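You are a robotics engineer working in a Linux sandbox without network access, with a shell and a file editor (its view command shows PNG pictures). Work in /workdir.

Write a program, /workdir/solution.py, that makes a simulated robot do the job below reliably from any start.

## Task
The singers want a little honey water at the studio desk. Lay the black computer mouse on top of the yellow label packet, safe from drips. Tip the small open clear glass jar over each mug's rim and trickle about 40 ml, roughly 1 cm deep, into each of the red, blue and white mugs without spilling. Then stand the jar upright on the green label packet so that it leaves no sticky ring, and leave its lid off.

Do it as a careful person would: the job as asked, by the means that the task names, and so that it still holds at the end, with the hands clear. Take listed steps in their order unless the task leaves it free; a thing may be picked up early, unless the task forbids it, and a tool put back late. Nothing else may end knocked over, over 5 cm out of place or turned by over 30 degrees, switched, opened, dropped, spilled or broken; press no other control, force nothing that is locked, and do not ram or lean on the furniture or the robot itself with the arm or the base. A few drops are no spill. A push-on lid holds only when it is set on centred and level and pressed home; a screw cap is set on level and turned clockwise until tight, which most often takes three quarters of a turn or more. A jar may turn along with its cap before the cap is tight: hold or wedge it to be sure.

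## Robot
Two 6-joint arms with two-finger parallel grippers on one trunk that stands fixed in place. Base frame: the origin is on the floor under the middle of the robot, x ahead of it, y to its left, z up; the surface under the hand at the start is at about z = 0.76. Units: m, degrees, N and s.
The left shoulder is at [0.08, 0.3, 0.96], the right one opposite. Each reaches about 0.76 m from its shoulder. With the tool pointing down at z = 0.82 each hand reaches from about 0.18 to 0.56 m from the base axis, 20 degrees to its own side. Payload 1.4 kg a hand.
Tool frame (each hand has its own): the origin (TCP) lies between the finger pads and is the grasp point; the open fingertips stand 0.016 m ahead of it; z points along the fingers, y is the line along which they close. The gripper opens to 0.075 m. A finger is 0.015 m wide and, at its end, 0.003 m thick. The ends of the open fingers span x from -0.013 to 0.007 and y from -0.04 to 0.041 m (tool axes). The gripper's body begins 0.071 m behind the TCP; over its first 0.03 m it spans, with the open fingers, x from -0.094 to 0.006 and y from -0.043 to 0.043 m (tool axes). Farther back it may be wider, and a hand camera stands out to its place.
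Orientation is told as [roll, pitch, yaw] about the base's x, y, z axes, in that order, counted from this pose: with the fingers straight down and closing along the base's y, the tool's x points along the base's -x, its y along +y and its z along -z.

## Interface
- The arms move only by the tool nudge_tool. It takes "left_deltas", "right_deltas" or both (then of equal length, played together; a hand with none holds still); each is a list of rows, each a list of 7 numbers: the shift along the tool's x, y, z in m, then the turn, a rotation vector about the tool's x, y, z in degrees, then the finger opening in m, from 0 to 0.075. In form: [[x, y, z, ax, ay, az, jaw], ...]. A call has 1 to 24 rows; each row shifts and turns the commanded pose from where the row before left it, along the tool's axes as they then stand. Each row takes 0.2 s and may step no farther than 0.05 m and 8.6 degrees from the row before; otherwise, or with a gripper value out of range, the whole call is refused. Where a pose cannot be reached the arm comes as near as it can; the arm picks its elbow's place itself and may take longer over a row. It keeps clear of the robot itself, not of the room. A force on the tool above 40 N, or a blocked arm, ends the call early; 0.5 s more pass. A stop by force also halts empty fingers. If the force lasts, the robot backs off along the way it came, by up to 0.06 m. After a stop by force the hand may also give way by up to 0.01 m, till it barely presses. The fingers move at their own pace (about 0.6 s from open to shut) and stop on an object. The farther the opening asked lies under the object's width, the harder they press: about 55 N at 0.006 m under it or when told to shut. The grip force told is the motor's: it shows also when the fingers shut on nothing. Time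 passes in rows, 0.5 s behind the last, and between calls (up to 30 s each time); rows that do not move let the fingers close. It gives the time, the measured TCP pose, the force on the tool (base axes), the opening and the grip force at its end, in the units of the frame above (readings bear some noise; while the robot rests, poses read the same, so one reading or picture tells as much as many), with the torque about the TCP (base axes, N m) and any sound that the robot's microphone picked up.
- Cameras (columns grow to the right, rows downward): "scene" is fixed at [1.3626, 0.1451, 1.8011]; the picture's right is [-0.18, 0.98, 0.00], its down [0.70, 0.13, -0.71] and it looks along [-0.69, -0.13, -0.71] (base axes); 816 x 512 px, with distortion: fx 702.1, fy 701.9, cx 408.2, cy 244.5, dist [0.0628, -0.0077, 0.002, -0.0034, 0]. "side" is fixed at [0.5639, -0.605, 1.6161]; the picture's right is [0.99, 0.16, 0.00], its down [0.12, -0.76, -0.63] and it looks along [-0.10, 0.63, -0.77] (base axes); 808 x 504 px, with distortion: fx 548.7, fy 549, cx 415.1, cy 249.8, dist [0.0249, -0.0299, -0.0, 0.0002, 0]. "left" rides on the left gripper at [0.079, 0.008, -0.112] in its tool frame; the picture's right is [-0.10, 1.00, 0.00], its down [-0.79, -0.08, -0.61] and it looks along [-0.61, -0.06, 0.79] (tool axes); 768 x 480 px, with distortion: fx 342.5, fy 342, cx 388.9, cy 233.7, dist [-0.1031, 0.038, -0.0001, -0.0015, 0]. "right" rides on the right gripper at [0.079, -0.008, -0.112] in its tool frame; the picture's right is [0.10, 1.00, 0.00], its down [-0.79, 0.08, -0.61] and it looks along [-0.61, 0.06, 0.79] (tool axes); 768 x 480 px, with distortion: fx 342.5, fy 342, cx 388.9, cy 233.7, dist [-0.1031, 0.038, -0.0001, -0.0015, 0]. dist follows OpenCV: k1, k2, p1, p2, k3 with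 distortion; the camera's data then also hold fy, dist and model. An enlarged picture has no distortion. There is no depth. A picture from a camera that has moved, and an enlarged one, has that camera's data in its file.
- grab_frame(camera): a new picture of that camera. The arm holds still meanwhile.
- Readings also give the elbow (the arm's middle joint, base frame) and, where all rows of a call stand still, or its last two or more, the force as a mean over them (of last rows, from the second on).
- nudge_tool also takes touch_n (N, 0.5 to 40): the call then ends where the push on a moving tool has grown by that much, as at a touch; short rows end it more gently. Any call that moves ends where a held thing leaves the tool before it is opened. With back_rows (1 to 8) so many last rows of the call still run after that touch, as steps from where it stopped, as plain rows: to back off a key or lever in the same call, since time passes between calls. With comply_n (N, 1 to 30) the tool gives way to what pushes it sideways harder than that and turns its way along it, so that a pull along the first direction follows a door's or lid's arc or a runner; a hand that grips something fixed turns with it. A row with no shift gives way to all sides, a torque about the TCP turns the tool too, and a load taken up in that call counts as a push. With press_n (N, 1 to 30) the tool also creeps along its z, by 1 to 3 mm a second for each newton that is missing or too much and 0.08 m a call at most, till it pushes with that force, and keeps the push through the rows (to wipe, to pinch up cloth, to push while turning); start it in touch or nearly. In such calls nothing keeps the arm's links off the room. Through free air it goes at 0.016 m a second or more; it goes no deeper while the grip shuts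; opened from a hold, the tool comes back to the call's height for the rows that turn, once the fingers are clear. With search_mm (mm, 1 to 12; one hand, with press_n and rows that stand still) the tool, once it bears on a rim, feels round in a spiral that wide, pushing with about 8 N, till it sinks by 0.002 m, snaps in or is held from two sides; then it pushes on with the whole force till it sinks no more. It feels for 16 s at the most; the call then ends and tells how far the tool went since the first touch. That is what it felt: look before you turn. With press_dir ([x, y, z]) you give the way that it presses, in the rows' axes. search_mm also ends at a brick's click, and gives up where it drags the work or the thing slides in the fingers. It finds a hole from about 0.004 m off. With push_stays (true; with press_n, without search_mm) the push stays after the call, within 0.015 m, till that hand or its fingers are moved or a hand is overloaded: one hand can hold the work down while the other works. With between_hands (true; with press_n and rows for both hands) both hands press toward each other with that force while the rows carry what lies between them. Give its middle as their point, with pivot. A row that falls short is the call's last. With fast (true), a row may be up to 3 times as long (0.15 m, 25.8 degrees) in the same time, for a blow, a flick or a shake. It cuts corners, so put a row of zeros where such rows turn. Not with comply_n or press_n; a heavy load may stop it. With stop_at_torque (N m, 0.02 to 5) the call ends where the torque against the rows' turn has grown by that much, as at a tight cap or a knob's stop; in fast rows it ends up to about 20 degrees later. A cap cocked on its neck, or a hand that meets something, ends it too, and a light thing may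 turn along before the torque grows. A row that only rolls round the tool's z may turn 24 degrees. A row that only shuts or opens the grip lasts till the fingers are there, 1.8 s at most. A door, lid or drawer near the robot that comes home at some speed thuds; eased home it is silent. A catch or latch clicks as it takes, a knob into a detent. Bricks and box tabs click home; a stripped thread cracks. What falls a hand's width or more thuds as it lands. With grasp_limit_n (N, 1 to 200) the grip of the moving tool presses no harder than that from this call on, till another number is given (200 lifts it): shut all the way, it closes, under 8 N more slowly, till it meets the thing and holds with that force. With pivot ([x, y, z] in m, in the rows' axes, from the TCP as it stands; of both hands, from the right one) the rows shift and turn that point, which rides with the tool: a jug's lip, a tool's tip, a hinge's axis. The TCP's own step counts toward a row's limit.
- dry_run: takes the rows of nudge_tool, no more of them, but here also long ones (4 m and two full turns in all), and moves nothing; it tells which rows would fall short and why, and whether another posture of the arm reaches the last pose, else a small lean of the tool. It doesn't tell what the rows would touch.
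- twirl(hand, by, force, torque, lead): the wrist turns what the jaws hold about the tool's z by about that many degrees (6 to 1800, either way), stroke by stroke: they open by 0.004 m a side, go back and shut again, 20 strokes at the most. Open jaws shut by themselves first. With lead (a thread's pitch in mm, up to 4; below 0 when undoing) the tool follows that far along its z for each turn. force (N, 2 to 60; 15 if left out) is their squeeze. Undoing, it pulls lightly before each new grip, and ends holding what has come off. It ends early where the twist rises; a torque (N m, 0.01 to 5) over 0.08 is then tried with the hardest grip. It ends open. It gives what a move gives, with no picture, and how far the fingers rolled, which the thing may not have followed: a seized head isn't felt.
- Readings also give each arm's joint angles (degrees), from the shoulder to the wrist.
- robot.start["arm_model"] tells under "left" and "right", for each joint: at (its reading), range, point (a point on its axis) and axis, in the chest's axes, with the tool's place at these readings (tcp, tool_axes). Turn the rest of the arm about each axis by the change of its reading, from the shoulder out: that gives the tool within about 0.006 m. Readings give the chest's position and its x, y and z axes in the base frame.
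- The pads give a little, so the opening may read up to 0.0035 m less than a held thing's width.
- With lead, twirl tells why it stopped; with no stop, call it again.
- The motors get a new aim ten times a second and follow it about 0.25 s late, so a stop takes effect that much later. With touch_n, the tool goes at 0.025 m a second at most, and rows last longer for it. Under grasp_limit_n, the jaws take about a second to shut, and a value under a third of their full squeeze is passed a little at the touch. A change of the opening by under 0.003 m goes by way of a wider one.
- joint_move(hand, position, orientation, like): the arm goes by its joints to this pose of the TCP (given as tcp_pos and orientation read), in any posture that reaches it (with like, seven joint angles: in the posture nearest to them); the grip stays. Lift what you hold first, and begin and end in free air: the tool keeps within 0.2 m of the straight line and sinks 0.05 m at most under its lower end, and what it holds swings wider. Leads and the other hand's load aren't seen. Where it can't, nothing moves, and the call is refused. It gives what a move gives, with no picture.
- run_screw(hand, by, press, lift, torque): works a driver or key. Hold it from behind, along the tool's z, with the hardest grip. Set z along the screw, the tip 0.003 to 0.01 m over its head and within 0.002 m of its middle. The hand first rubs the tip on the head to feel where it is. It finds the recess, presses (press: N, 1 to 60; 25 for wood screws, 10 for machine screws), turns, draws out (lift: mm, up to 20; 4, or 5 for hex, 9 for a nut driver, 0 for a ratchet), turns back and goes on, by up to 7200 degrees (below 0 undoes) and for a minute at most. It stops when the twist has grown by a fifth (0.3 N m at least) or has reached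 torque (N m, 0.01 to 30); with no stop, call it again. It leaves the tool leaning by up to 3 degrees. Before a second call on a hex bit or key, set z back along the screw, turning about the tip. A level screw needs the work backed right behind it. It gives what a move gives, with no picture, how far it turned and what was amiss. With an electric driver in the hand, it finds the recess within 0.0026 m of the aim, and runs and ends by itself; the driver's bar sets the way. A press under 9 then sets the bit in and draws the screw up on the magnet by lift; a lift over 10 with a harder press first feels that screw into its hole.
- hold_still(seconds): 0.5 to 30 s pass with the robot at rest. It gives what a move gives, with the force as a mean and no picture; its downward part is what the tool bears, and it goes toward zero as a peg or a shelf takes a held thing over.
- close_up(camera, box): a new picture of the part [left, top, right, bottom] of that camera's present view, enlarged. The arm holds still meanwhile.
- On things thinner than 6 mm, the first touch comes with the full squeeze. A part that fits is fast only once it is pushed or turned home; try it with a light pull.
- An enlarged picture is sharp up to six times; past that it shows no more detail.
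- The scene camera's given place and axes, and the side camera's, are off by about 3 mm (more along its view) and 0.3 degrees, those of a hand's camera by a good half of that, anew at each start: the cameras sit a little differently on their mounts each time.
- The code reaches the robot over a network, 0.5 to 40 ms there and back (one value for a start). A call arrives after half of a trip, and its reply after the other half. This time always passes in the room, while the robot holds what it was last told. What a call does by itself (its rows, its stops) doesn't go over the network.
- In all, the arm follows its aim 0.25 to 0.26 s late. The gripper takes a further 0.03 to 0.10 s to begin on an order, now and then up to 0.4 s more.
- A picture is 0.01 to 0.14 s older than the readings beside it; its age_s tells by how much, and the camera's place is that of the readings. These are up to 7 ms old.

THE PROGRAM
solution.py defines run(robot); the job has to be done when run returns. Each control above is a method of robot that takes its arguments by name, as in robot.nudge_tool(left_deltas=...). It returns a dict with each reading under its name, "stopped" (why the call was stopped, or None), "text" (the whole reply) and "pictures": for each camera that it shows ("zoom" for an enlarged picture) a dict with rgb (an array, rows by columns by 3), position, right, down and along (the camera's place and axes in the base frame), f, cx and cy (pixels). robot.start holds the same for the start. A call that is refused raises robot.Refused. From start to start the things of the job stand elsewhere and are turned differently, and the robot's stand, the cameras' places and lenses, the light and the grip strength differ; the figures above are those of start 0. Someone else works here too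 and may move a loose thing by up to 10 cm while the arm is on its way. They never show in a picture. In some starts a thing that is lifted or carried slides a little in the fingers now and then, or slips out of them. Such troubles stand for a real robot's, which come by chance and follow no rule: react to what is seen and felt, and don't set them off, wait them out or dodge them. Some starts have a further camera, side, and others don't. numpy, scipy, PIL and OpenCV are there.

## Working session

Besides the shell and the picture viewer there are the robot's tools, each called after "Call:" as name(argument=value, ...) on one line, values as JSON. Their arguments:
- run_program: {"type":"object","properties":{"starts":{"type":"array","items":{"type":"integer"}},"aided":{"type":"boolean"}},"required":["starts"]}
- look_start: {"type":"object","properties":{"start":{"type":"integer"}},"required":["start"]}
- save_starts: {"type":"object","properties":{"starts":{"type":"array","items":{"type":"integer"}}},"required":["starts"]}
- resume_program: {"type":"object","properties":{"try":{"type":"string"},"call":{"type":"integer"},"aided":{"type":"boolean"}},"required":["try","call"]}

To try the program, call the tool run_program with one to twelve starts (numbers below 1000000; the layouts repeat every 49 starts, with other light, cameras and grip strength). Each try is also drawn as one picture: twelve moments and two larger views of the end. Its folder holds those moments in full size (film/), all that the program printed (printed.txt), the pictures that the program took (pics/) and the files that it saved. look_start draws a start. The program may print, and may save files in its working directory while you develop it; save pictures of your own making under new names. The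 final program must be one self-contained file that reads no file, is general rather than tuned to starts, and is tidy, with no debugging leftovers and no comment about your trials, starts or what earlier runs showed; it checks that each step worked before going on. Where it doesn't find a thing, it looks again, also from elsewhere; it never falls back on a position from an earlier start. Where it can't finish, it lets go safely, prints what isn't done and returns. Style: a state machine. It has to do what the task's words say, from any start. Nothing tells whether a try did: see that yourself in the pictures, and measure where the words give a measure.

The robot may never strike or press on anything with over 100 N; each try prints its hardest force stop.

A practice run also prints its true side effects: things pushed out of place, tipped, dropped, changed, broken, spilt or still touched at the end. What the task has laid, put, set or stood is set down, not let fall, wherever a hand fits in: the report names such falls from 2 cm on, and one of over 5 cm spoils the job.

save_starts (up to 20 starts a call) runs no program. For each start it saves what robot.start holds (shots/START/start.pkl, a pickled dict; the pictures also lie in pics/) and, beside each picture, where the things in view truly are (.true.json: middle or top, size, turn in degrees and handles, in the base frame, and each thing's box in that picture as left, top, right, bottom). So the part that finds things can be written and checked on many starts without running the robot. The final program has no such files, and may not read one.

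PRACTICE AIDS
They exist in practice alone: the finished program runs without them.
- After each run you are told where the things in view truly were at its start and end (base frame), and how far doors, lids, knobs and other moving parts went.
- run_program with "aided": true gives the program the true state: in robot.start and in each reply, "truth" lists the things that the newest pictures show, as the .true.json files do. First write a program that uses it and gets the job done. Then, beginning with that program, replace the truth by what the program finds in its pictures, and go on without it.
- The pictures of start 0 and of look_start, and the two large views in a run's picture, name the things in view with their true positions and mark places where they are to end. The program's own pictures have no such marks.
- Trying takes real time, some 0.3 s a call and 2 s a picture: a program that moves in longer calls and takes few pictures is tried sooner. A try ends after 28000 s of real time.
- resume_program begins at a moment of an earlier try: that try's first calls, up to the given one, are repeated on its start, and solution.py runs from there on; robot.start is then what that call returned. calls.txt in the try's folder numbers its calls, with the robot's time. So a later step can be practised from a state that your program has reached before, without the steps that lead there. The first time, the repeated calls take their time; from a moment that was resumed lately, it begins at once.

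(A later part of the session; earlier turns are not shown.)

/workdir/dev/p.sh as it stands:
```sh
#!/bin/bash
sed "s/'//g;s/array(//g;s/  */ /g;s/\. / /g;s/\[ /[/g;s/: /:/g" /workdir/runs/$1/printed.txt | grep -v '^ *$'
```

Call:
run_program(starts=[49,1,5,8,12,13,15,17,19,22,28,35], aided=true)

```text
start 49: the program ran to its end; ended at 203 s after 144 calls; force stops 0; side effects: none; picture: runs/012_start49/film.png
truly, at the start (base frame, m): computer mouse middle [0.417, 0.274, 0.777], turned -49.0 degrees; label packet middle [0.399, 0.06, 0.77], turned -94.0 degrees; honey jar middle [0.511, -0.108, 0.808], turned 4.0 degrees; mug middle [0.558, 0.071, 0.807], turned -8.0 degrees; mug middle [0.624, -0.238, 0.807], turned 74.0 degrees; mug middle [0.434, -0.277, 0.807], turned 121.0 degrees; label packet middle [0.715, -0.006, 0.77], turned -54.0 degrees; enter key middle [0.526, 0.444, 0.779], slid to -0.0 (shut 0.0, open 0.002); lid middle [0.65, -0.35, 0.767], turned -90.0 degrees; space key middle [0.493, 0.591, 0.779], slid to -0.0 (shut 0.0, open 0.002); desk writing board middle [0.608, -0.153, 0.679], slid to 0.0 (shut 0.0, open 0.32); computer keyboard middle [0.535, 0.58, 0.772], turned -90.0 degrees; keyboard g five key middle [0.754, 0.262, 0.8], turned to -0.0 degrees (shut 0.0, open 2.0); keyboard d five key middle [0.754, 0.337, 0.8], turned to -0.0 degrees (shut 0.0, open 2.0); keyboard a five key middle [0.754, 0.237, 0.8], turned to -0.0 degrees (shut 0.0, open 2.0); keyboard f five key middle [0.763, 0.289, 0.8], turned to -0.0 degrees (shut 0.0, open 2.0)
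truly, at the end (base frame, m): computer mouse middle [0.398, 0.053, 0.797], turned 178.0 degrees; label packet middle [0.397, 0.06, 0.77], turned -93.0 degrees; honey jar middle [0.717, -0.004, 0.828], turned 5.0 degrees; mug middle [0.558, 0.071, 0.807], turned -8.0 degrees; mug middle [0.624, -0.238, 0.807], turned 74.0 degrees; mug middle [0.434, -0.277, 0.807], turned 121.0 degrees; label packet middle [0.715, -0.006, 0.77], turned -54.0 degrees; space key middle [0.493, 0.591, 0.779], slid to -0.0 (shut 0.0, open 0.002); enter key middle [0.526, 0.444, 0.779], slid to -0.0 (shut 0.0, open 0.002); computer keyboard middle [0.535, 0.58, 0.772], turned -90.0 degrees
truly, parts that move: enter key slides from 0 (shut) to 2 (open) mm: -0 at the start, -0 to -0 on the way, -0 at the end; space key slides from 0 (shut) to 2 (open) mm: -0 at the start, -0 to -0 on the way, -0 at the end; desk writing board slides from 0 (shut) to 320 (open) mm: 0 at the start, 0 to 0 on the way, 0 at the end; keyboard g five key turns from 0 (shut) to 2 (open) degrees: -0 at the start, -0 to -0 on the way, -0 at the end; keyboard d five key turns from 0 (shut) to 2 (open) degrees: -0 at the start, -0 to -0 on the way, -0 at the end; keyboard a five key turns from 0 (shut) to 2 (open) degrees: -0 at the start, -0 to -0 on the way, -0 at the end; keyboard f five key turns from 0 (shut) to 2 (open) degrees: -0 at the start, -0 to -0 on the way, -0 at the end; keyboard e five key turns from 0 (shut) to 2 (open) degrees: -0 at the start, -0 to -0 on the way, -0 at the end

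start 1: the program ran to its end; ended at 255 s after 187 calls; force stops 0; side effects: spilled 6 ml or g; something was spilt; picture: runs/012_start1/film.png
truly, at the start (base frame, m): computer mouse middle [0.592, 0.083, 0.777], turned 2.0 degrees; label packet middle [0.456, 0.094, 0.77], turned -158.0 degrees; honey jar middle [0.395, -0.093, 0.808], turned -176.0 degrees; mug middle [0.681, 0.067, 0.807], turned 92.0 degrees; mug middle [0.636, -0.228, 0.807], turned -179.0 degrees; mug middle [0.537, -0.332, 0.807], turned -12.0 degrees; label packet middle [0.594, -0.07, 0.77], turned -3.0 degrees; enter key middle [0.526, 0.444, 0.779], slid to -0.0 (shut 0.0, open 0.002); lid middle [0.65, -0.35, 0.767], turned -90.0 degrees; space key middle [0.493, 0.591, 0.779], slid to -0.0 (shut 0.0, open 0.002); computer keyboard middle [0.535, 0.58, 0.772], turned -90.0 degrees; keyboard g five key middle [0.754, 0.262, 0.8], turned to -0.0 degrees (shut 0.0, open 2.0); keyboard d five key middle [0.754, 0.337, 0.8], turned to -0.0 degrees (shut 0.0, open 2.0); keyboard a five key middle [0.754, 0.237, 0.8], turned to -0.0 degrees (shut 0.0, open 2.0); keyboard f five key middle [0.763, 0.289, 0.8], turned to -0.0 degrees (shut 0.0, open 2.0); keyboard e five key middle [0.763, 0.31, 0.8], turned to -0.0 degrees (shut 0.0, open 2.0)
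truly, at the end (base frame, m): computer mouse middle [0.461, 0.097, 0.797], turned 102.0 degrees; label packet middle [0.455, 0.096, 0.77], turned -159.0 degrees; honey jar middle [0.592, -0.072, 0.828], turned 178.0 degrees; mug middle [0.681, 0.067, 0.807], turned 92.0 degrees; mug middle [0.636, -0.228, 0.807], turned -179.0 degrees; mug middle [0.537, -0.332, 0.807], turned -12.0 degrees; label packet middle [0.594, -0.07, 0.77], turned -3.0 degrees; space key middle [0.493, 0.591, 0.779], slid to -0.0 (shut 0.0, open 0.002); computer keyboard middle [0.535, 0.58, 0.772], turned -90.0 degrees; enter key middle [0.526, 0.444, 0.779], slid to -0.0 (shut 0.0, open 0.002)
truly, parts that move: enter key slides from 0 (shut) to 2 (open) mm: -0 at the start, -0 to -0 on the way, -0 at the end; space key slides from 0 (shut) to 2 (open) mm: -0 at the start, -0 to -0 on the way, -0 at the end; keyboard g five key turns from 0 (shut) to 2 (open) degrees: -0 at the start, -0 to -0 on the way, -0 at the end; keyboard d five key turns from 0 (shut) to 2 (open) degrees: -0 at the start, -0 to -0 on the way, -0 at the end; keyboard a five key turns from 0 (shut) to 2 (open) degrees: -0 at the start, -0 to -0 on the way, -0 at the end; keyboard f five key turns from 0 (shut) to 2 (open) degrees: -0 at the start, -0 to -0 on the way, -0 at the end; keyboard e five key turns from 0 (shut) to 2 (open) degrees: -0 at the start, -0 to -0 on the way, -0 at the end; keyboard b five key turns from 0 (shut) to 2 (open) degrees: -0 at the start, -0 to -0 on the way, -0 at the end

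start 5: the program ran to its end; ended at 203 s after 145 calls; force stops 0; side effects: none; picture: runs/012_start5/film.png
truly, at the start (base frame, m): computer mouse middle [0.61, 0.216, 0.777], turned -96.0 degrees; label packet middle [0.392, 0.146, 0.77], turned 74.0 degrees; honey jar middle [0.507, 0.078, 0.808], turned -178.0 degrees; mug middle [0.715, 0.078, 0.807], turned 101.0 degrees; mug middle [0.592, -0.157, 0.807], turned 21.0 degrees; mug middle [0.445, -0.157, 0.807], turned -122.0 degrees; label packet middle [0.59, -0.01, 0.77], turned 0.0 degrees; enter key middle [0.526, 0.494, 0.779], slid to -0.0 (shut 0.0, open 0.002); lid middle [0.65, -0.3, 0.767], turned -90.0 degrees; keyboard g five key middle [0.754, 0.312, 0.8], turned to -0.0 degrees (shut 0.0, open 2.0); keyboard a five key middle [0.754, 0.287, 0.8], turned to -0.0 degrees (shut 0.0, open 2.0); space key middle [0.493, 0.641, 0.779], slid to -0.0 (shut 0.0, open 0.002); computer keyboard middle [0.535, 0.63, 0.772], turned -90.0 degrees; keyboard d five key middle [0.754, 0.387, 0.8], turned to -0.0 degrees (shut 0.0, open 2.0); keyboard f five key middle [0.763, 0.339, 0.8], turned to -0.0 degrees (shut 0.0, open 2.0); keyboard b five key middle [0.763, 0.26, 0.8], turned to -0.0 degrees (shut 0.0, open 2.0)
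truly, at the end (base frame, m): computer mouse middle [0.387, 0.142, 0.797], turned 162.0 degrees; label packet middle [0.389, 0.147, 0.77], turned 75.0 degrees; honey jar middle [0.591, -0.013, 0.828], turned 176.0 degrees; mug middle [0.715, 0.078, 0.807], turned 101.0 degrees; mug middle [0.592, -0.157, 0.807], turned 21.0 degrees; mug middle [0.445, -0.157, 0.807], turned -122.0 degrees; label packet middle [0.59, -0.01, 0.77], turned 0.0 degrees; space key middle [0.493, 0.641, 0.779], slid to -0.0 (shut 0.0, open 0.002); enter key middle [0.526, 0.494, 0.779], slid to -0.0 (shut 0.0, open 0.002); computer keyboard middle [0.535, 0.63, 0.772], turned -90.0 degrees
truly, parts that move: enter key slides from 0 (shut) to 2 (open) mm: -0 at the start, -0 to -0 on the way, -0 at the end; keyboard g five key turns from 0 (shut) to 2 (open) degrees: -0 at the start, -0 to -0 on the way, -0 at the end; keyboard a five key turns from 0 (shut) to 2 (open) degrees: -0 at the start, -0 to -0 on the way, -0 at the end; space key slides from 0 (shut) to 2 (open) mm: -0 at the start, -0 to -0 on the way, -0 at the end; keyboard d five key turns from 0 (shut) to 2 (open) degrees: -0 at the start, -0 to -0 on the way, -0 at the end; keyboard f five key turns from 0 (shut) to 2 (open) degrees: -0 at the start, -0 to -0 on the way, -0 at the end; keyboard b five key turns from 0 (shut) to 2 (open) degrees: -0 at the start, -0 to -0 on the way, -0 at the end; keyboard e five key turns from 0 (shut) to 2 (open) degrees: -0 at the start, -0 to -0 on the way, -0 at the end

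start 8: the program ran to its end; ended at 219 s after 159 calls; force stops 0; side effects: none; picture: runs/012_start8/film.png
truly, at the start (base frame, m): computer mouse middle [0.587, 0.245, 0.777], turned 4.0 degrees; label packet middle [0.382, 0.079, 0.77], turned -16.0 degrees; honey jar middle [0.361, -0.05, 0.808], turned -33.0 degrees; mug middle [0.634, 0.067, 0.807], turned -170.0 degrees; mug middle [0.62, -0.215, 0.807], turned 154.0 degrees; mug middle [0.442, -0.216, 0.807], turned -145.0 degrees; label packet middle [0.562, -0.06, 0.77], turned 132.0 degrees; enter key middle [0.476, 0.444, 0.779], slid to -0.0 (shut 0.0, open 0.002); lid middle [0.6, -0.35, 0.767], turned -90.0 degrees; space key middle [0.443, 0.591, 0.779], slid to -0.0 (shut 0.0, open 0.002); computer keyboard middle [0.485, 0.58, 0.772], turned -90.0 degrees; keyboard g five key middle [0.704, 0.262, 0.8], turned to -0.0 degrees (shut 0.0, open 2.0); keyboard d five key middle [0.704, 0.337, 0.8], turned to -0.0 degrees (shut 0.0, open 2.0); keyboard a five key middle [0.704, 0.237, 0.8], turned to -0.0 degrees (shut 0.0, open 2.0); keyboard f five key middle [0.713, 0.289, 0.8], turned to -0.0 degrees (shut 0.0, open 2.0); keyboard e five key middle [0.713, 0.31, 0.8], turned to -0.0 degrees (shut 0.0, open 2.0)
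truly, at the end (base frame, m): computer mouse middle [0.386, 0.08, 0.797], turned 71.0 degrees; label packet middle [0.382, 0.08, 0.77], turned -17.0 degrees; honey jar middle [0.564, -0.061, 0.828], turned -100.0 degrees; mug middle [0.634, 0.067, 0.807], turned -170.0 degrees; mug middle [0.62, -0.215, 0.807], turned 154.0 degrees; mug middle [0.442, -0.216, 0.807], turned -145.0 degrees; label packet middle [0.562, -0.06, 0.77], turned 131.0 degrees; space key middle [0.443, 0.591, 0.779], slid to -0.0 (shut 0.0, open 0.002); computer keyboard middle [0.485, 0.58, 0.772], turned -90.0 degrees; enter key middle [0.476, 0.444, 0.779], slid to -0.0 (shut 0.0, open 0.002); lid middle [0.6, -0.35, 0.767], turned -90.0 degrees
truly, parts that move: enter key slides from 0 (shut) to 2 (open) mm: -0 at the start, -0 to -0 on the way, -0 at the end; space key slides from 0 (shut) to 2 (open) mm: -0 at the start, -0 to -0 on the way, -0 at the end; keyboard g five key turns from 0 (shut) to 2 (open) degrees: -0 at the start, -0 to -0 on the way, -0 at the end; keyboard d five key turns from 0 (shut) to 2 (open) degrees: -0 at the start, -0 to -0 on the way, -0 at the end; keyboard a five key turns from 0 (shut) to 2 (open) degrees: -0 at the start, -0 to -0 on the way, -0 at the end; keyboard f five key turns from 0 (shut) to 2 (open) degrees: -0 at the start, -0 to -0 on the way, -0 at the end; keyboard e five key turns from 0 (shut) to 2 (open) degrees: -0 at the start, -0 to -0 on the way, -0 at the end; keyboard b five key turns from 0 (shut) to 2 (open) degrees: -0 at the start, -0 to -0 on the way, -0 at the end

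start 12: the program ran to its end; ended at 235 s after 169 calls; force stops 0; side effects: none; picture: runs/012_start12/film.png
truly, at the start (base frame, m): computer mouse middle [0.337, 0.532, 0.777], turned 19.0 degrees; label packet middle [0.289, 0.276, 0.77], turned 73.0 degrees; honey jar middle [0.396, 0.177, 0.808], turned -95.0 degrees; mug middle [0.489, 0.438, 0.807], turned 117.0 degrees; mug middle [0.612, 0.252, 0.807], turned 97.0 degrees; mug middle [0.533, 0.086, 0.807], turned 87.0 degrees; label packet middle [0.412, 0.346, 0.77], turned 131.0 degrees; enter key middle [0.093, 0.65, 0.779], slid to -0.0 (shut 0.0, open 0.002); keyboard d five key middle [0.33, 0.736, 0.8], turned to -0.0 degrees (shut 0.0, open 2.0); keyboard c five key middle [0.317, 0.761, 0.8], turned to -0.0 degrees (shut 0.0, open 2.0); keyboard a four key middle [0.277, 0.789, 0.8], turned to -0.0 degrees (shut 0.0, open 2.0); keyboard b four key middle [0.302, 0.776, 0.8], turned to -0.0 degrees (shut 0.0, open 2.0); keyboard e five key middle [0.355, 0.723, 0.8], turned to -0.0 degrees (shut 0.0, open 2.0); keyboard f five key middle [0.37, 0.708, 0.8], turned to -0.0 degrees (shut 0.0, open 2.0); keyboard g five key middle [0.383, 0.683, 0.8], turned to -0.0 degrees (shut 0.0, open 2.0); keyboard g four key middle [0.26, 0.807, 0.8], turned to -0.0 degrees (shut 0.0, open 2.0)
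truly, at the end (base frame, m): computer mouse middle [0.29, 0.284, 0.797], turned -19.0 degrees; label packet middle [0.29, 0.276, 0.77], turned 73.0 degrees; honey jar middle [0.413, 0.346, 0.828], turned -158.0 degrees; mug middle [0.489, 0.438, 0.807], turned 117.0 degrees; mug middle [0.612, 0.252, 0.807], turned 97.0 degrees; mug middle [0.533, 0.086, 0.807], turned 87.0 degrees; label packet middle [0.412, 0.346, 0.77], turned 131.0 degrees; keyboard a five key middle [0.401, 0.666, 0.8], turned to -0.0 degrees (shut 0.0, open 2.0); keyboard g five key middle [0.383, 0.683, 0.8], turned to -0.0 degrees (shut 0.0, open 2.0); keyboard b five key middle [0.426, 0.652, 0.8], turned to -0.0 degrees (shut 0.0, open 2.0); keyboard f five key middle [0.37, 0.708, 0.8], turned to -0.0 degrees (shut 0.0, open 2.0); keyboard e five key middle [0.355, 0.723, 0.8], turned to -0.0 degrees (shut 0.0, open 2.0); keyboard d five key middle [0.33, 0.736, 0.8], turned to -0.0 degrees (shut 0.0, open 2.0); keyboard c six key middle [0.446, 0.64, 0.8], turned to -0.0 degrees (shut 0.0, open 2.0); keyboard g sharp five key middle [0.42, 0.703, 0.808], turned to -0.0 degrees (shut 0.0, open 2.0); keyboard a sharp five key middle [0.438, 0.685, 0.808], turned to -0.0 degrees (shut 0.0, open 2.0)
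truly, parts that move: enter key slides from 0 (shut) to 2 (open) mm: -0 at the start, -0 to -0 on the way, -0 at the end; keyboard d five key turns from 0 (shut) to 2 (open) degrees: -0 at the start, -0 to -0 on the way, -0 at the end; keyboard c five key turns from 0 (shut) to 2 (open) degrees: -0 at the start, -0 to -0 on the way, -0 at the end; keyboard a four key turns from 0 (shut) to 2 (open) degrees: -0 at the start, -0 to -0 on the way, -0 at the end; keyboard b four key turns from 0 (shut) to 2 (open) degrees: -0 at the start, -0 to -0 on the way, -0 at the end; keyboard e five key turns from 0 (shut) to 2 (open) degrees: -0 at the start, -0 to -0 on the way, -0 at the end; keyboard f five key turns from 0 (shut) to 2 (open) degrees: -0 at the start, -0 to -0 on the way, -0 at the end; keyboard g five key turns from 0 (shut) to 2 (open) degrees: -0 at the start, -0 to -0 on the way, -0 at the end

start 13: the program ran to its end; ended at 204 s after 153 calls; force stops 0; side effects: none; picture: runs/012_start13/film.png
truly, at the start (base frame, m): computer mouse middle [0.163, 0.505, 0.777], turned 122.0 degrees; label packet middle [0.254, 0.385, 0.77], turned -40.0 degrees; honey jar middle [0.335, 0.276, 0.808], turned -150.0 degrees; mug middle [0.354, 0.518, 0.807], turned 141.0 degrees; mug middle [0.617, 0.327, 0.807], turned -34.0 degrees; mug middle [0.533, 0.072, 0.807], turned 162.0 degrees; label packet middle [0.485, 0.372, 0.77], turned 41.0 degrees; enter key middle [0.058, 0.686, 0.779], slid to -0.0 (shut 0.0, open 0.002); keyboard d five key middle [0.295, 0.772, 0.8], turned to -0.0 degrees (shut 0.0, open 2.0); keyboard g five key middle [0.348, 0.719, 0.8], turned to -0.0 degrees (shut 0.0, open 2.0); keyboard e five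 key middle [0.32, 0.758, 0.8], turned to -0.0 degrees (shut 0.0, open 2.0); keyboard f five key middle [0.335, 0.743, 0.8], turned to -0.0 degrees (shut 0.0, open 2.0); keyboard a five key middle [0.366, 0.701, 0.8], turned to -0.0 degrees (shut 0.0, open 2.0); keyboard c five key middle [0.282, 0.796, 0.8], turned to -0.0 degrees (shut 0.0, open 2.0); keyboard b four key middle [0.267, 0.812, 0.8], turned to -0.0 degrees (shut 0.0, open 2.0); keyboard b five key middle [0.391, 0.688, 0.8], turned to -0.0 degrees (shut 0.0, open 2.0)
truly, at the end (base frame, m): computer mouse middle [0.256, 0.383, 0.797], turned 50.0 degrees; label packet middle [0.254, 0.384, 0.77], turned -39.0 degrees; honey jar middle [0.486, 0.374, 0.828], turned 148.0 degrees; mug middle [0.354, 0.518, 0.807], turned 141.0 degrees; mug middle [0.617, 0.327, 0.807], turned -34.0 degrees; mug middle [0.533, 0.072, 0.807], turned 162.0 degrees; label packet middle [0.485, 0.372, 0.77], turned 41.0 degrees; keyboard a five key middle [0.366, 0.701, 0.8], turned to -0.0 degrees (shut 0.0, open 2.0); keyboard b five key middle [0.391, 0.688, 0.8], turned to -0.0 degrees (shut 0.0, open 2.0); keyboard c six key middle [0.411, 0.675, 0.8], turned to -0.0 degrees (shut 0.0, open 2.0); keyboard g five key middle [0.348, 0.719, 0.8], turned to -0.0 degrees (shut 0.0, open 2.0); keyboard f five key middle [0.335, 0.743, 0.8], turned to -0.0 degrees (shut 0.0, open 2.0); keyboard a sharp five key middle [0.403, 0.72, 0.808], turned to -0.0 degrees (shut 0.0, open 2.0); keyboard g sharp five key middle [0.385, 0.738, 0.808], turned to -0.0 degrees (shut 0.0, open 2.0); keyboard e five key middle [0.32, 0.758, 0.8], turned to -0.0 degrees (shut 0.0, open 2.0); keyboard f sharp five key middle [0.367, 0.756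, 0.808], turned to -0.0 degrees (shut 0.0, open 2.0)
truly, parts that move: enter key slides from 0 (shut) to 2 (open) mm: -0 at the start, -0 to -0 on the way, -0 at the end; keyboard d five key turns from 0 (shut) to 2 (open) degrees: -0 at the start, -0 to -0 on the way, -0 at the end; keyboard g five key turns from 0 (shut) to 2 (open) degrees: -0 at the start, -0 to -0 on the way, -0 at the end; keyboard e five key turns from 0 (shut) to 2 (open) degrees: -0 at the start, -0 to -0 on the way, -0 at the end; keyboard f five key turns from 0 (shut) to 2 (open) degrees: -0 at the start, -0 to -0 on the way, -0 at the end; keyboard a five key turns from 0 (shut) to 2 (open) degrees: -0 at the start, -0 to -0 on the way, -0 at the end; keyboard c five key turns from 0 (shut) to 2 (open) degrees: -0 at the start, -0 to -0 on the way, -0 at the end; keyboard b four key turns from 0 (shut) to 2 (open) degrees: -0 at the start, -0 to -0 on the way, -0 at the end

start 15: the program ran to its end; ended at 833 s after 931 calls; force stops 0; side effects: honey jar broken; spilled 160 ml or g; honey jar was dropped, not set down; something was spilt; picture: runs/012_start15/film.png
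truly, at the start (base frame, m): computer mouse middle [0.617, 0.277, 0.777], turned 8.0 degrees; label packet middle [0.433, 0.05, 0.77], turned 99.0 degrees; honey jar middle [0.575, 0.003, 0.808], turned 140.0 degrees; mug middle [0.773, -0.047, 0.807], turned -67.0 degrees; mug middle [0.774, -0.271, 0.807], turned -4.0 degrees; mug middle [0.574, -0.389, 0.807], turned -70.0 degrees; label packet middle [0.597, -0.214, 0.77], turned -78.0 degrees; enter key middle [0.576, 0.394, 0.779], slid to -0.0 (shut 0.0, open 0.002); space key middle [0.543, 0.541, 0.779], slid to -0.0 (shut 0.0, open 0.002); computer keyboard middle [0.585, 0.53, 0.772], turned -90.0 degrees; lid middle [0.7, -0.4, 0.767], turned -90.0 degrees; desk writing board middle [0.658, -0.203, 0.679], slid to 0.0 (shut 0.0, open 0.32); keyboard d five key middle [0.804, 0.287, 0.8], turned to -0.0 degrees (shut 0.0, open 2.0); keyboard a four key middle [0.804, 0.362, 0.8], turned to -0.0 degrees (shut 0.0, open 2.0); keyboard c five key middle [0.813, 0.314, 0.8], turned to -0.0 degrees (shut 0.0, open 2.0); keyboard g five key middle [0.804, 0.212, 0.8], turned to -0.0 degrees (shut 0.0, open 2.0)
truly, at the end (base frame, m): computer mouse middle [0.435, 0.049, 0.797], turned 6.0 degrees; label packet middle [0.433, 0.05, 0.77], turned 99.0 degrees; honey jar middle [7.359, -371.512, -59.976], turned 97.0 degrees; mug middle [0.773, -0.047, 0.807], turned -67.0 degrees; mug middle [0.774, -0.271, 0.807], turned -4.0 degrees; mug middle [0.574, -0.389, 0.807], turned -70.0 degrees; label packet middle [0.597, -0.214, 0.77], turned -78.0 degrees; enter key middle [0.576, 0.394, 0.779], slid to -0.0 (shut 0.0, open 0.002)
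truly, parts that move: enter key slides from 0 (shut) to 2 (open) mm: -0 at the start, -0 to -0 on the way, -0 at the end; space key slides from 0 (shut) to 2 (open) mm: -0 at the start, -0 to -0 on the way, -0 at the end; desk writing board slides from 0 (shut) to 320 (open) mm: 0 at the start, 0 to 0 on the way, 0 at the end; keyboard d five key turns from 0 (shut) to 2 (open) degrees: -0 at the start, -0 to -0 on the way, -0 at the end; keyboard a four key turns from 0 (shut) to 2 (open) degrees: -0 at the start, -0 to -0 on the way, -0 at the end; keyboard c five key turns from 0 (shut) to 2 (open) degrees: -0 at the start, -0 to -0 on the way, -0 at the end; keyboard g five key turns from 0 (shut) to 2 (open) degrees: -0 at the start, -0 to -0 on the way, -0 at the end; keyboard b four key turns from 0 (shut) to 2 (open) degrees: -0 at the start, -0 to -0 on the way, -0 at the end

start 17: the program ran to its end; ended at 321 s after 256 calls; force stops 0; side effects: none; picture: runs/012_start17/film.png
truly, at the start (base frame, m): computer mouse middle [0.525, 0.222, 0.777], turned 86.0 degrees; label packet middle [0.521, 0.127, 0.77], turned -178.0 degrees; honey jar middle [0.454, 0.004, 0.808], turned -130.0 degrees; mug middle [0.768, 0.048, 0.807], turned -97.0 degrees; mug middle [0.7, -0.12, 0.807], turned -5.0 degrees; mug middle [0.575, -0.275, 0.807], turned 171.0 degrees; label packet middle [0.64, -0.01, 0.77], turned 0.0 degrees; enter key middle [0.576, 0.494, 0.779], slid to -0.0 (shut 0.0, open 0.002); lid middle [0.7, -0.3, 0.767], turned -90.0 degrees; desk writing board middle [0.658, -0.103, 0.679], slid to 0.0 (shut 0.0, open 0.32); space key middle [0.543, 0.641, 0.779], slid to -0.0 (shut 0.0, open 0.002); computer keyboard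 middle [0.585, 0.63, 0.772], turned -90.0 degrees; keyboard a five key middle [0.804, 0.287, 0.8], turned to -0.0 degrees (shut 0.0, open 2.0); keyboard g five key middle [0.804, 0.312, 0.8], turned to -0.0 degrees (shut 0.0, open 2.0); keyboard d five key middle [0.804, 0.387, 0.8], turned to -0.0 degrees (shut 0.0, open 2.0); keyboard b five key middle [0.813, 0.26, 0.8], turned to -0.0 degrees (shut 0.0, open 2.0)
truly, at the end (base frame, m): computer mouse middle [0.521, 0.127, 0.797], turned 90.0 degrees; label packet middle [0.521, 0.127, 0.77], turned -178.0 degrees; honey jar middle [0.641, -0.01, 0.828], turned -125.0 degrees; mug middle [0.768, 0.048, 0.807], turned -97.0 degrees; mug middle [0.7, -0.12, 0.807], turned -4.0 degrees; mug middle [0.575, -0.275, 0.807], turned 171.0 degrees; label packet middle [0.64, -0.01, 0.77], turned 0.0 degrees; space key middle [0.543, 0.641, 0.779], slid to -0.0 (shut 0.0, open 0.002); enter key middle [0.576, 0.494, 0.779], slid to -0.0 (shut 0.0, open 0.002); computer keyboard middle [0.585, 0.63, 0.772], turned -90.0 degrees
truly, parts that move: enter key slides from 0 (shut) to 2 (open) mm: -0 at the start, -0 to -0 on the way, -0 at the end; desk writing board slides from 0 (shut) to 320 (open) mm: 0 at the start, 0 to 0 on the way, 0 at the end; space key slides from 0 (shut) to 2 (open) mm: -0 at the start, -0 to -0 on the way, -0 at the end; keyboard a five key turns from 0 (shut) to 2 (open) degrees: -0 at the start, -0 to -0 on the way, -0 at the end; keyboard g five key turns from 0 (shut) to 2 (open) degrees: -0 at the start, -0 to -0 on the way, -0 at the end; keyboard d five key turns from 0 (shut) to 2 (open) degrees: -0 at the start, -0 to -0 on the way, -0 at the end; keyboard b five key turns from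 0 (shut) to 2 (open) degrees: -0 at the start, -0 to -0 on the way, -0 at the end; keyboard c six key turns from 0 (shut) to 2 (open) degrees: -0 at the start, -0 to -0 on the way, -0 at the end

start 19: the program ran to its end; ended at 303 s after 229 calls; force stops 0; side effects: none; picture: runs/012_start19/film.png
truly, at the start (base frame, m): computer mouse middle [0.677, 0.204, 0.777], turned -142.0 degrees; label packet middle [0.434, 0.02, 0.77], turned -88.0 degrees; honey jar middle [0.567, 0.052, 0.808], turned 92.0 degrees; mug middle [0.686, 0.082, 0.807], turned 178.0 degrees; mug middle [0.688, -0.245, 0.807], turned 154.0 degrees; mug middle [0.49, -0.301, 0.807], turned -160.0 degrees; label packet middle [0.64, -0.06, 0.77], turned 0.0 degrees; enter key middle [0.576, 0.444, 0.779], slid to -0.0 (shut 0.0, open 0.002); lid middle [0.7, -0.35, 0.767], turned -90.0 degrees; space key middle [0.543, 0.591, 0.779], slid to -0.0 (shut 0.0, open 0.002); computer keyboard middle [0.585, 0.58, 0.772], turned -90.0 degrees; desk writing board middle [0.658, -0.153, 0.679], slid to 0.0 (shut 0.0, open 0.32); keyboard g five key middle [0.804, 0.262, 0.8], turned to -0.0 degrees (shut 0.0, open 2.0); keyboard d five key middle [0.804, 0.337, 0.8], turned to -0.0 degrees (shut 0.0, open 2.0); keyboard a five key middle [0.804, 0.237, 0.8], turned to -0.0 degrees (shut 0.0, open 2.0); keyboard f five key middle [0.813, 0.289, 0.8], turned to -0.0 degrees (shut 0.0, open 2.0)
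truly, at the end (base frame, m): computer mouse middle [0.436, 0.015, 0.797], turned -172.0 degrees; label packet middle [0.434, 0.02, 0.77], turned -87.0 degrees; honey jar middle [0.641, -0.06, 0.828], turned 92.0 degrees; mug middle [0.686, 0.082, 0.807], turned 178.0 degrees; mug middle [0.688, -0.245, 0.807], turned 154.0 degrees; mug middle [0.49, -0.301, 0.807], turned -160.0 degrees; label packet middle [0.64, -0.06, 0.77], turned 0.0 degrees; space key middle [0.543, 0.591, 0.779], slid to -0.0 (shut 0.0, open 0.002); enter key middle [0.576, 0.444, 0.779], slid to -0.0 (shut 0.0, open 0.002); computer keyboard middle [0.585, 0.58, 0.772], turned -90.0 degrees
truly, parts that move: enter key slides from 0 (shut) to 2 (open) mm: -0 at the start, -0 to -0 on the way, -0 at the end; space key slides from 0 (shut) to 2 (open) mm: -0 at the start, -0 to -0 on the way, -0 at the end; desk writing board slides from 0 (shut) to 320 (open) mm: 0 at the start, 0 to 0 on the way, 0 at the end; keyboard g five key turns from 0 (shut) to 2 (open) degrees: -0 at the start, -0 to -0 on the way, -0 at the end; keyboard d five key turns from 0 (shut) to 2 (open) degrees: -0 at the start, -0 to -0 on the way, -0 at the end; keyboard a five key turns from 0 (shut) to 2 (open) degrees: -0 at the start, -0 to -0 on the way, -0 at the end; keyboard f five key turns from 0 (shut) to 2 (open) degrees: -0 at the start, -0 to -0 on the way, -0 at the end; keyboard b five key turns from 0 (shut) to 2 (open) degrees: -0 at the start, -0 to -0 on the way, -0 at the end

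start 22: the program ran to its end; ended at 706 s after 796 calls; force stops 0; side effects: honey jar tipped; spilled 134 ml or g; honey jar was dropped, not set down; something was spilt; picture: runs/012_start22/film.png
truly, at the start (base frame, m): computer mouse middle [0.444, 0.339, 0.777], turned -128.0 degrees; label packet middle [0.4, 0.121, 0.77], turned 153.0 degrees; honey jar middle [0.548, 0.118, 0.808], turned 59.0 degrees; mug middle [0.687, 0.114, 0.807], turned 153.0 degrees; mug middle [0.647, -0.123, 0.807], turned 104.0 degrees; mug middle [0.44, -0.288, 0.807], turned -159.0 degrees; label packet middle [0.59, -0.01, 0.77], turned 0.0 degrees; enter key middle [0.526, 0.494, 0.779], slid to -0.0 (shut 0.0, open 0.002); lid middle [0.65, -0.3, 0.767], turned -90.0 degrees; keyboard g five key middle [0.754, 0.312, 0.8], turned to -0.0 degrees (shut 0.0, open 2.0); keyboard a five key middle [0.754, 0.287, 0.8], turned to -0.0 degrees (shut 0.0, open 2.0); space key middle [0.493, 0.641, 0.779], slid to -0.0 (shut 0.0, open 0.002); keyboard f five key middle [0.763, 0.339, 0.8], turned to -0.0 degrees (shut 0.0, open 2.0); keyboard d five key middle [0.754, 0.387, 0.8], turned to -0.0 degrees (shut 0.0, open 2.0); keyboard b five key middle [0.763, 0.26, 0.8], turned to -0.0 degrees (shut 0.0, open 2.0); computer keyboard middle [0.535, 0.63, 0.772], turned -90.0 degrees
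truly, at the end (base frame, m): computer mouse middle [0.404, 0.118, 0.797], turned -117.0 degrees; label packet middle [0.4, 0.121, 0.77], turned 153.0 degrees; honey jar middle [0.501, 0.045, 0.795], turned 147.0 degrees; mug middle [0.754, 0.079, 0.807], turned 152.0 degrees; mug middle [0.647, -0.123, 0.807], turned 104.0 degrees; mug middle [0.44, -0.288, 0.807], turned -159.0 degrees; label packet middle [0.59, -0.01, 0.77], turned 0.0 degrees; lid middle [0.65, -0.3, 0.767], turned -90.0 degrees; enter key middle [0.526, 0.494, 0.779], slid to -0.0 (shut 0.0, open 0.002)
truly, parts that move: enter key slides from 0 (shut) to 2 (open) mm: -0 at the start, -0 to -0 on the way, -0 at the end; keyboard g five key turns from 0 (shut) to 2 (open) degrees: -0 at the start, -0 to -0 on the way, -0 at the end; keyboard a five key turns from 0 (shut) to 2 (open) degrees: -0 at the start, -0 to -0 on the way, -0 at the end; space key slides from 0 (shut) to 2 (open) mm: -0 at the start, -0 to -0 on the way, -0 at the end; keyboard f five key turns from 0 (shut) to 2 (open) degrees: -0 at the start, -0 to -0 on the way, -0 at the end; keyboard d five key turns from 0 (shut) to 2 (open) degrees: -0 at the start, -0 to -0 on the way, -0 at the end; keyboard b five key turns from 0 (shut) to 2 (open) degrees: -0 at the start, -0 to -0 on the way, -0 at the end; keyboard e five key turns from 0 (shut) to 2 (open) degrees: -0 at the start, -0 to -0 on the way, -0 at the end

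start 28: the program ran to its end; ended at 247 s after 179 calls; force stops 0; side effects: none; picture: runs/012_start28/film.png
truly, at the start (base frame, m): computer mouse middle [0.568, 0.226, 0.777], turned -177.0 degrees; label packet middle [0.402, 0.093, 0.77], turned 111.0 degrees; honey jar middle [0.549, 0.086, 0.808], turned 75.0 degrees; mug middle [0.703, 0.086, 0.807], turned 3.0 degrees; mug middle [0.716, -0.072, 0.807], turned -80.0 degrees; mug middle [0.414, -0.103, 0.807], turned 162.0 degrees; label packet middle [0.55, -0.042, 0.77], turned -103.0 degrees; enter key middle [0.526, 0.494, 0.779], slid to -0.0 (shut 0.0, open 0.002); lid middle [0.65, -0.3, 0.767], turned -90.0 degrees; keyboard g five key middle [0.754, 0.312, 0.8], turned to -0.0 degrees (shut 0.0, open 2.0); space key middle [0.493, 0.641, 0.779], slid to -0.0 (shut 0.0, open 0.002); keyboard a five key middle [0.754, 0.287, 0.8], turned to -0.0 degrees (shut 0.0, open 2.0); computer keyboard middle [0.535, 0.63, 0.772], turned -90.0 degrees; keyboard d five key middle [0.754, 0.387, 0.8], turned to -0.0 degrees (shut 0.0, open 2.0); keyboard f five key middle [0.763, 0.339, 0.8], turned to -0.0 degrees (shut 0.0, open 2.0); keyboard b five key middle [0.763, 0.26, 0.8], turned to -0.0 degrees (shut 0.0, open 2.0)
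truly, at the end (base frame, m): computer mouse middle [0.403, 0.09, 0.797], turned -151.0 degrees; label packet middle [0.402, 0.093, 0.77], turned 111.0 degrees; honey jar middle [0.552, -0.042, 0.828], turned 132.0 degrees; mug middle [0.703, 0.086, 0.807], turned 3.0 degrees; mug middle [0.716, -0.072, 0.807], turned -80.0 degrees; mug middle [0.414, -0.103, 0.807], turned 162.0 degrees; label packet middle [0.55, -0.042, 0.77], turned -103.0 degrees; space key middle [0.493, 0.641, 0.779], slid to -0.0 (shut 0.0, open 0.002); enter key middle [0.526, 0.494, 0.779], slid to -0.0 (shut 0.0, open 0.002); computer keyboard middle [0.535, 0.63, 0.772], turned -90.0 degrees
truly, parts that move: enter key slides from 0 (shut) to 2 (open) mm: -0 at the start, -0 to -0 on the way, -0 at the end; keyboard g five key turns from 0 (shut) to 2 (open) degrees: -0 at the start, -0 to -0 on the way, -0 at the end; space key slides from 0 (shut) to 2 (open) mm: -0 at the start, -0 to -0 on the way, -0 at the end; keyboard a five key turns from 0 (shut) to 2 (open) degrees: -0 at the start, -0 to -0 on the way, -0 at the end; keyboard d five key turns from 0 (shut) to 2 (open) degrees: -0 at the start, -0 to -0 on the way, -0 at the end; keyboard f five key turns from 0 (shut) to 2 (open) degrees: -0 at the start, -0 to -0 on the way, -0 at the end; keyboard b five key turns from 0 (shut) to 2 (open) degrees: -0 at the start, -0 to -0 on the way, -0 at the end; keyboard e five key turns from 0 (shut) to 2 (open) degrees: -0 at the start, -0 to -0 on the way, -0 at the end

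start 35: the program ran to its end; ended at 294 s after 218 calls; force stops 0; side effects: none; picture: runs/012_start35/film.png
truly, at the start (base frame, m): computer mouse middle [0.575, 0.281, 0.777], turned -10.0 degrees; label packet middle [0.401, 0.111, 0.77], turned -12.0 degrees; honey jar middle [0.458, -0.018, 0.808], turned -54.0 degrees; mug middle [0.712, 0.069, 0.807], turned -15.0 degrees; mug middle [0.633, -0.175, 0.807], turned 13.0 degrees; mug middle [0.444, -0.214, 0.807], turned 42.0 degrees; label packet middle [0.684, -0.057, 0.77], turned 165.0 degrees; enter key middle [0.526, 0.444, 0.779], slid to -0.0 (shut 0.0, open 0.002); lid middle [0.65, -0.35, 0.767], turned -90.0 degrees; space key middle [0.493, 0.591, 0.779], slid to -0.0 (shut 0.0, open 0.002); desk writing board middle [0.608, -0.153, 0.679], slid to 0.0 (shut 0.0, open 0.32); computer keyboard middle [0.535, 0.58, 0.772], turned -90.0 degrees; keyboard g five key middle [0.754, 0.262, 0.8], turned to -0.0 degrees (shut 0.0, open 2.0); keyboard d five key middle [0.754, 0.337, 0.8], turned to -0.0 degrees (shut 0.0, open 2.0); keyboard a five key middle [0.754, 0.237, 0.8], turned to -0.0 degrees (shut 0.0, open 2.0); keyboard f five key middle [0.763, 0.289, 0.8], turned to -0.0 degrees (shut 0.0, open 2.0)
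truly, at the end (base frame, m): computer mouse middle [0.414, 0.105, 0.797], turned -98.0 degrees; label packet middle [0.401, 0.111, 0.77], turned -12.0 degrees; honey jar middle [0.685, -0.059, 0.828], turned -59.0 degrees; mug middle [0.712, 0.069, 0.807], turned -15.0 degrees; mug middle [0.633, -0.175, 0.807], turned 13.0 degrees; mug middle [0.444, -0.214, 0.807], turned 42.0 degrees; label packet middle [0.684, -0.057, 0.77], turned 165.0 degrees; space key middle [0.493, 0.591, 0.779], slid to -0.0 (shut 0.0, open 0.002); computer keyboard middle [0.535, 0.58, 0.772], turned -90.0 degrees; enter key middle [0.526, 0.444, 0.779], slid to -0.0 (shut 0.0, open 0.002)
truly, parts that move: enter key slides from 0 (shut) to 2 (open) mm: -0 at the start, -0 to -0 on the way, -0 at the end; space key slides from 0 (shut) to 2 (open) mm: -0 at the start, -0 to -0 on the way, -0 at the end; desk writing board slides from 0 (shut) to 320 (open) mm: 0 at the start, 0 to 0 on the way, 0 at the end; keyboard g five key turns from 0 (shut) to 2 (open) degrees: -0 at the start, -0 to -0 on the way, -0 at the end; keyboard d five key turns from 0 (shut) to 2 (open) degrees: -0 at the start, -0 to -0 on the way, -0 at the end; keyboard a five key turns from 0 (shut) to 2 (open) degrees: -0 at the start, -0 to -0 on the way, -0 at the end; keyboard f five key turns from 0 (shut) to 2 (open) degrees: -0 at the start, -0 to -0 on the way, -0 at the end; keyboard e five key turns from 0 (shut) to 2 (open) degrees: -0 at the start, -0 to -0 on the way, -0 at the end
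```

```bash
cd /workdir; for s in 49 1 5 8 12 13 17 19 28 35; do echo "-- $s"; dev/p.sh 012_start$s | grep -E "^([A-Z_]+:|plan j|\{)|slide.*True" | cut -c1-110 | head -9; done; for s in 15 22; do echo "-- $s"; dev/p.sh 012_start$s | awk '/plan jar/{p=1} p' | grep -A22 -m1 -E " o6[0-9]" | cut -c1-120; done
```

```text
-- 49
plan jar 0.4 right 45.939238480985345 3
{red:np.float64(41.556258830938305), blue:np.float64(40.654945682085966), white:np.float64(38.54633806930746)}
-- 1
plan jar 1.0 right 45.939238480985345 3
 81 slide scene True [-0.8 -1 48 ] dip 33.0 lean 51.8 true 52 [-11.2 0.1 -0.7]
POUR:the jar slid in the fingers
 96 slide right True [-0.8 -1 54.6] dip 33.0 lean 0.8 true 4 [-9.8 -0.4 -2.8]
 99 slide scene True [-0.8 -1 54.6] dip 37.0 lean 3.9 true 3 [-8.9 -0.8 -2.1]
 137 slide right True [-2 -2.5 57.4] dip 37.0 lean 0.3 true 2 [-10.7 -1 -4 ]
 174 slide scene True [-2 -2.5 57.4] dip 41.7 lean 4.7 true 5 [-10.2 -0.1 -1.6]
 175 slide right True [-0.3 -0.3 55.2] dip 41.7 lean 4.7 true 5 [-12.1 -2.3 0.3]
{red:np.float64(39.748851725352), blue:np.float64(38.66543051580027), white:np.float64(40.42279512842102)}
-- 5
plan jar 1.8 left 52.69047304696279 3
 87 slide left True [1.2 0.3 55.4] dip 25.2 lean 0.2 true 1 [8.4 -0.9 3.9]
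 119 slide scene True [1.2 0.3 55.4] dip 30.4 lean 6.1 true 6 [7.2 1.9 3.6]
{red:np.float64(39.9615651140133), blue:np.float64(40.89459395844213), white:np.float64(40.99445872706834)}
-- 8
plan jar 0.8 right 45.939238480985345 3
 81 slide right True [-1 -1.1 50.5] dip 28.9 lean 0.4 true 0 [1.4 2.2 1.3]
 117 slide scene True [-1 -1.1 50.5] dip 33.1 lean 3.4 true 4 [-1.3 -1.4 2.8]
 118 slide right True [0.9 1 51.5] dip 33.1 lean 3.4 true 4 [-3.6 -3.1 1.7]
 139 slide scene True [0.9 1 51.5] dip 37.5 lean 4.4 true 6 [-2.9 -0.1 2.9]
 140 slide right True [0.9 1 54.6] dip 37.5 lean 4.4 true 6 [-2.7 -0.1 -0.2]
{red:np.float64(41.48147152046481), blue:np.float64(40.764735956993434), white:np.float64(40.153278067596624)}
-- 12
TAKE:not where it was:mouse
plan jar 0.1 left 45.939238480985345 3
{red:np.float64(37.7305998802986), blue:np.float64(37.71159670378836), white:np.float64(39.63474384509012)}
-- 13
plan jar 0.3 left 45.939238480985345 3
{red:np.float64(40.710803002806585), blue:np.float64(38.92076303802945), white:np.float64(38.83663335885026)}
-- 17
plan jar 19.3 left 58.49842637366365 1
TAKE:stopped in row 9 (left hand):the held thing left the tool; the commanded pose is now the measured one
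plan jar 19.4 left 58.49842637366365 1
 148 slide left True [-1.1 0.8 58.4] dip 22.3 lean 1.3 true 1 [-2.1 6.3 3.9]
plan jar 0.0 right 45.939238480985345 2
{red:np.float64(40.55275018033787), blue:np.float64(38.96449183475545), white:np.float64(38.859389877868786)}
-- 19
TAKE:not where it was:mouse
plan jar 8.8 right 58.49842637366365 3
 102 slide scene True [-2.2 -3.8 59.3] dip 26.3 lean 4.7 true 0 [3 9.1 4.7]
plan jar 11.2 right 58.49842637366365 3
{red:np.float64(40.21248223224704), blue:np.float64(39.13458989287233), white:np.float64(38.48108716466965)}
-- 28
plan jar 5.1 right 52.69047304696279 3
POUR:stopped in row 2 (right hand):the arm was blocked; the commanded pose is now the measured one
{red:np.float64(38.27440238696124), blue:np.float64(38.81975596622456), white:np.float64(39.44456011337968)}
-- 35
TAKE:stopped in row 9 (left hand):the held thing left the tool; the commanded pose is now the measured one
TAKE:the fingers missed the mouse
plan jar 5.2 left 52.69047304696279 3
{red:np.float64(40.649767535980374), blue:np.float64(40.71489697086305), white:np.float64(40.742301637625324)}
-- 15
70 R 104.1 [562 2 818] e [-0 0.3 -0.3] 0.3 o67.6 F5 
71 R 105.4 [562 3 818] e [1 -0.1 1.3] 0.3 o67.6 F4 
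72 R 109.4 [563 2 944] e [-0.3 0.4 -0.9] 0.3 o67.4 F7 
 73 slide scene False [-3.2 -2 59.2] dip 22.2 lean 0.5 true 2 [-5.4 2.4 7.2]
 74 slide right True [-1.5 -0.9 63.9] dip 22.2 lean 0.5 true 2 [-7.2 1.3 2.5]
== decide 74 right jar [red, blue, white]
== pour 74 right jar [red, blue, white]
75 R 113.5 [738 -69 948] e [-0.8 0.4 8 ] 0.8 o67.4 F19 
 76 g ri lean 0.7 true 3 [0 6.1 9.1]
 77 c sc 2:100 lean 0.7 true 3 [0 6 9.1]
 78 slide scene False [-1.5 -0.9 63.9] dip 22.2 lean 0.7 true 3 [0 6 9.1]
 79 slide right False [-1.5 -0.9 63.9] dip 22.2 lean 0.7 true 3 [0 6 9.1]
80 R 118.0 [751 -76 946] e [-1.5 -0.3 -5.8] 0.2 o67.2 F10 
 81 g ri 2:91 lean 25.2 true 25 [-3.7 1.8 -2.9]
82 R 120.8 [760 -76 932] e [0.1 1.6 8.4] 1.1 o67.2 F7 
 83 g ri 2:84 lean 53.0 true 53 [-2.7 -0.2 -3.6]
 84 slide scene True [-1.5 -0.9 63.9] dip 28.0 lean 52.3 true 53 [-1.4 0.8 -3.7]
 85 slide right True [-0.4 -0.3 60.1] dip 28.0 lean 52.3 true 53 [-3.9 2.7 -0.2]
POUR:the jar slid in the fingers
== recover 85 right jar [red, blue, white]
86 R 124.5 [746 -80 925] e [2.6 0.9 14.5] 1.2 o67.4 F4 
87 R 126.4 [737 -69 956] e [0.8 -0.7 -1.3] 0.4 o67.2 F18 
88 R 127.5 [725 -73 955] e [-0.1 -0.2 0.4] 0.2 o67.2 F15 
-- 22
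67 L 101.1 [543 125 814] e [0.3 -0.3 -0.3] 0.2 o69.3 F4 
68 L 102.4 [543 125 813] e [0.7 -0.6 1.6] 0.2 o69.3 F4 
TAKE:stopped in row 10 (left hand):the held thing left the tool; the commanded pose is now the measured one
== recover 69 left jar [red, blue, white]
70 L 106.2 [558 120 905] e [-14.2 3.1 -26.6] 5.3 o74.9 F1 
71 L 108.5 [544 123 937] e [-7.9 1.7 -26.4] 5.3 o74.9 F3 
== survey 71 left jar [red, blue, white]
72 L 113.4 [272 552 1000] e [-0.4 2 22 ] 6.2 o74.9 F2 
 73 g le 
74 R 114.4 [272 -552 1000] e [-0.3 -0.1 -0.2] 0.3 o74.9 F4 
 75 g ri 
 76 c sc m:71 
 77 search scene j [(50, 538, 120, 760), (32, 654, -71, 760), (29, 650, -223, 760)]
 78 c sc j:99 
== decide 78 left jar [red, blue, white]
plan jar 4.3 left 52.69047304696279 3
== take 78 left jar [red, blue, white]
79 R 118.7 [272 -552 1000] e [0.8 -0.3 0.4] 0.2 o74.9 F3 
80 L 122.8 [369 185 1000] e [-2.4 -3.2 -3.3] 3.0 o74.9 F1 
 81 g le 1:94 3:21 g:95 m:100 j:82 y:81 
 82 c sc 3:14 
 83 c si 3:6 
TAKE:not where it was:third mug
```

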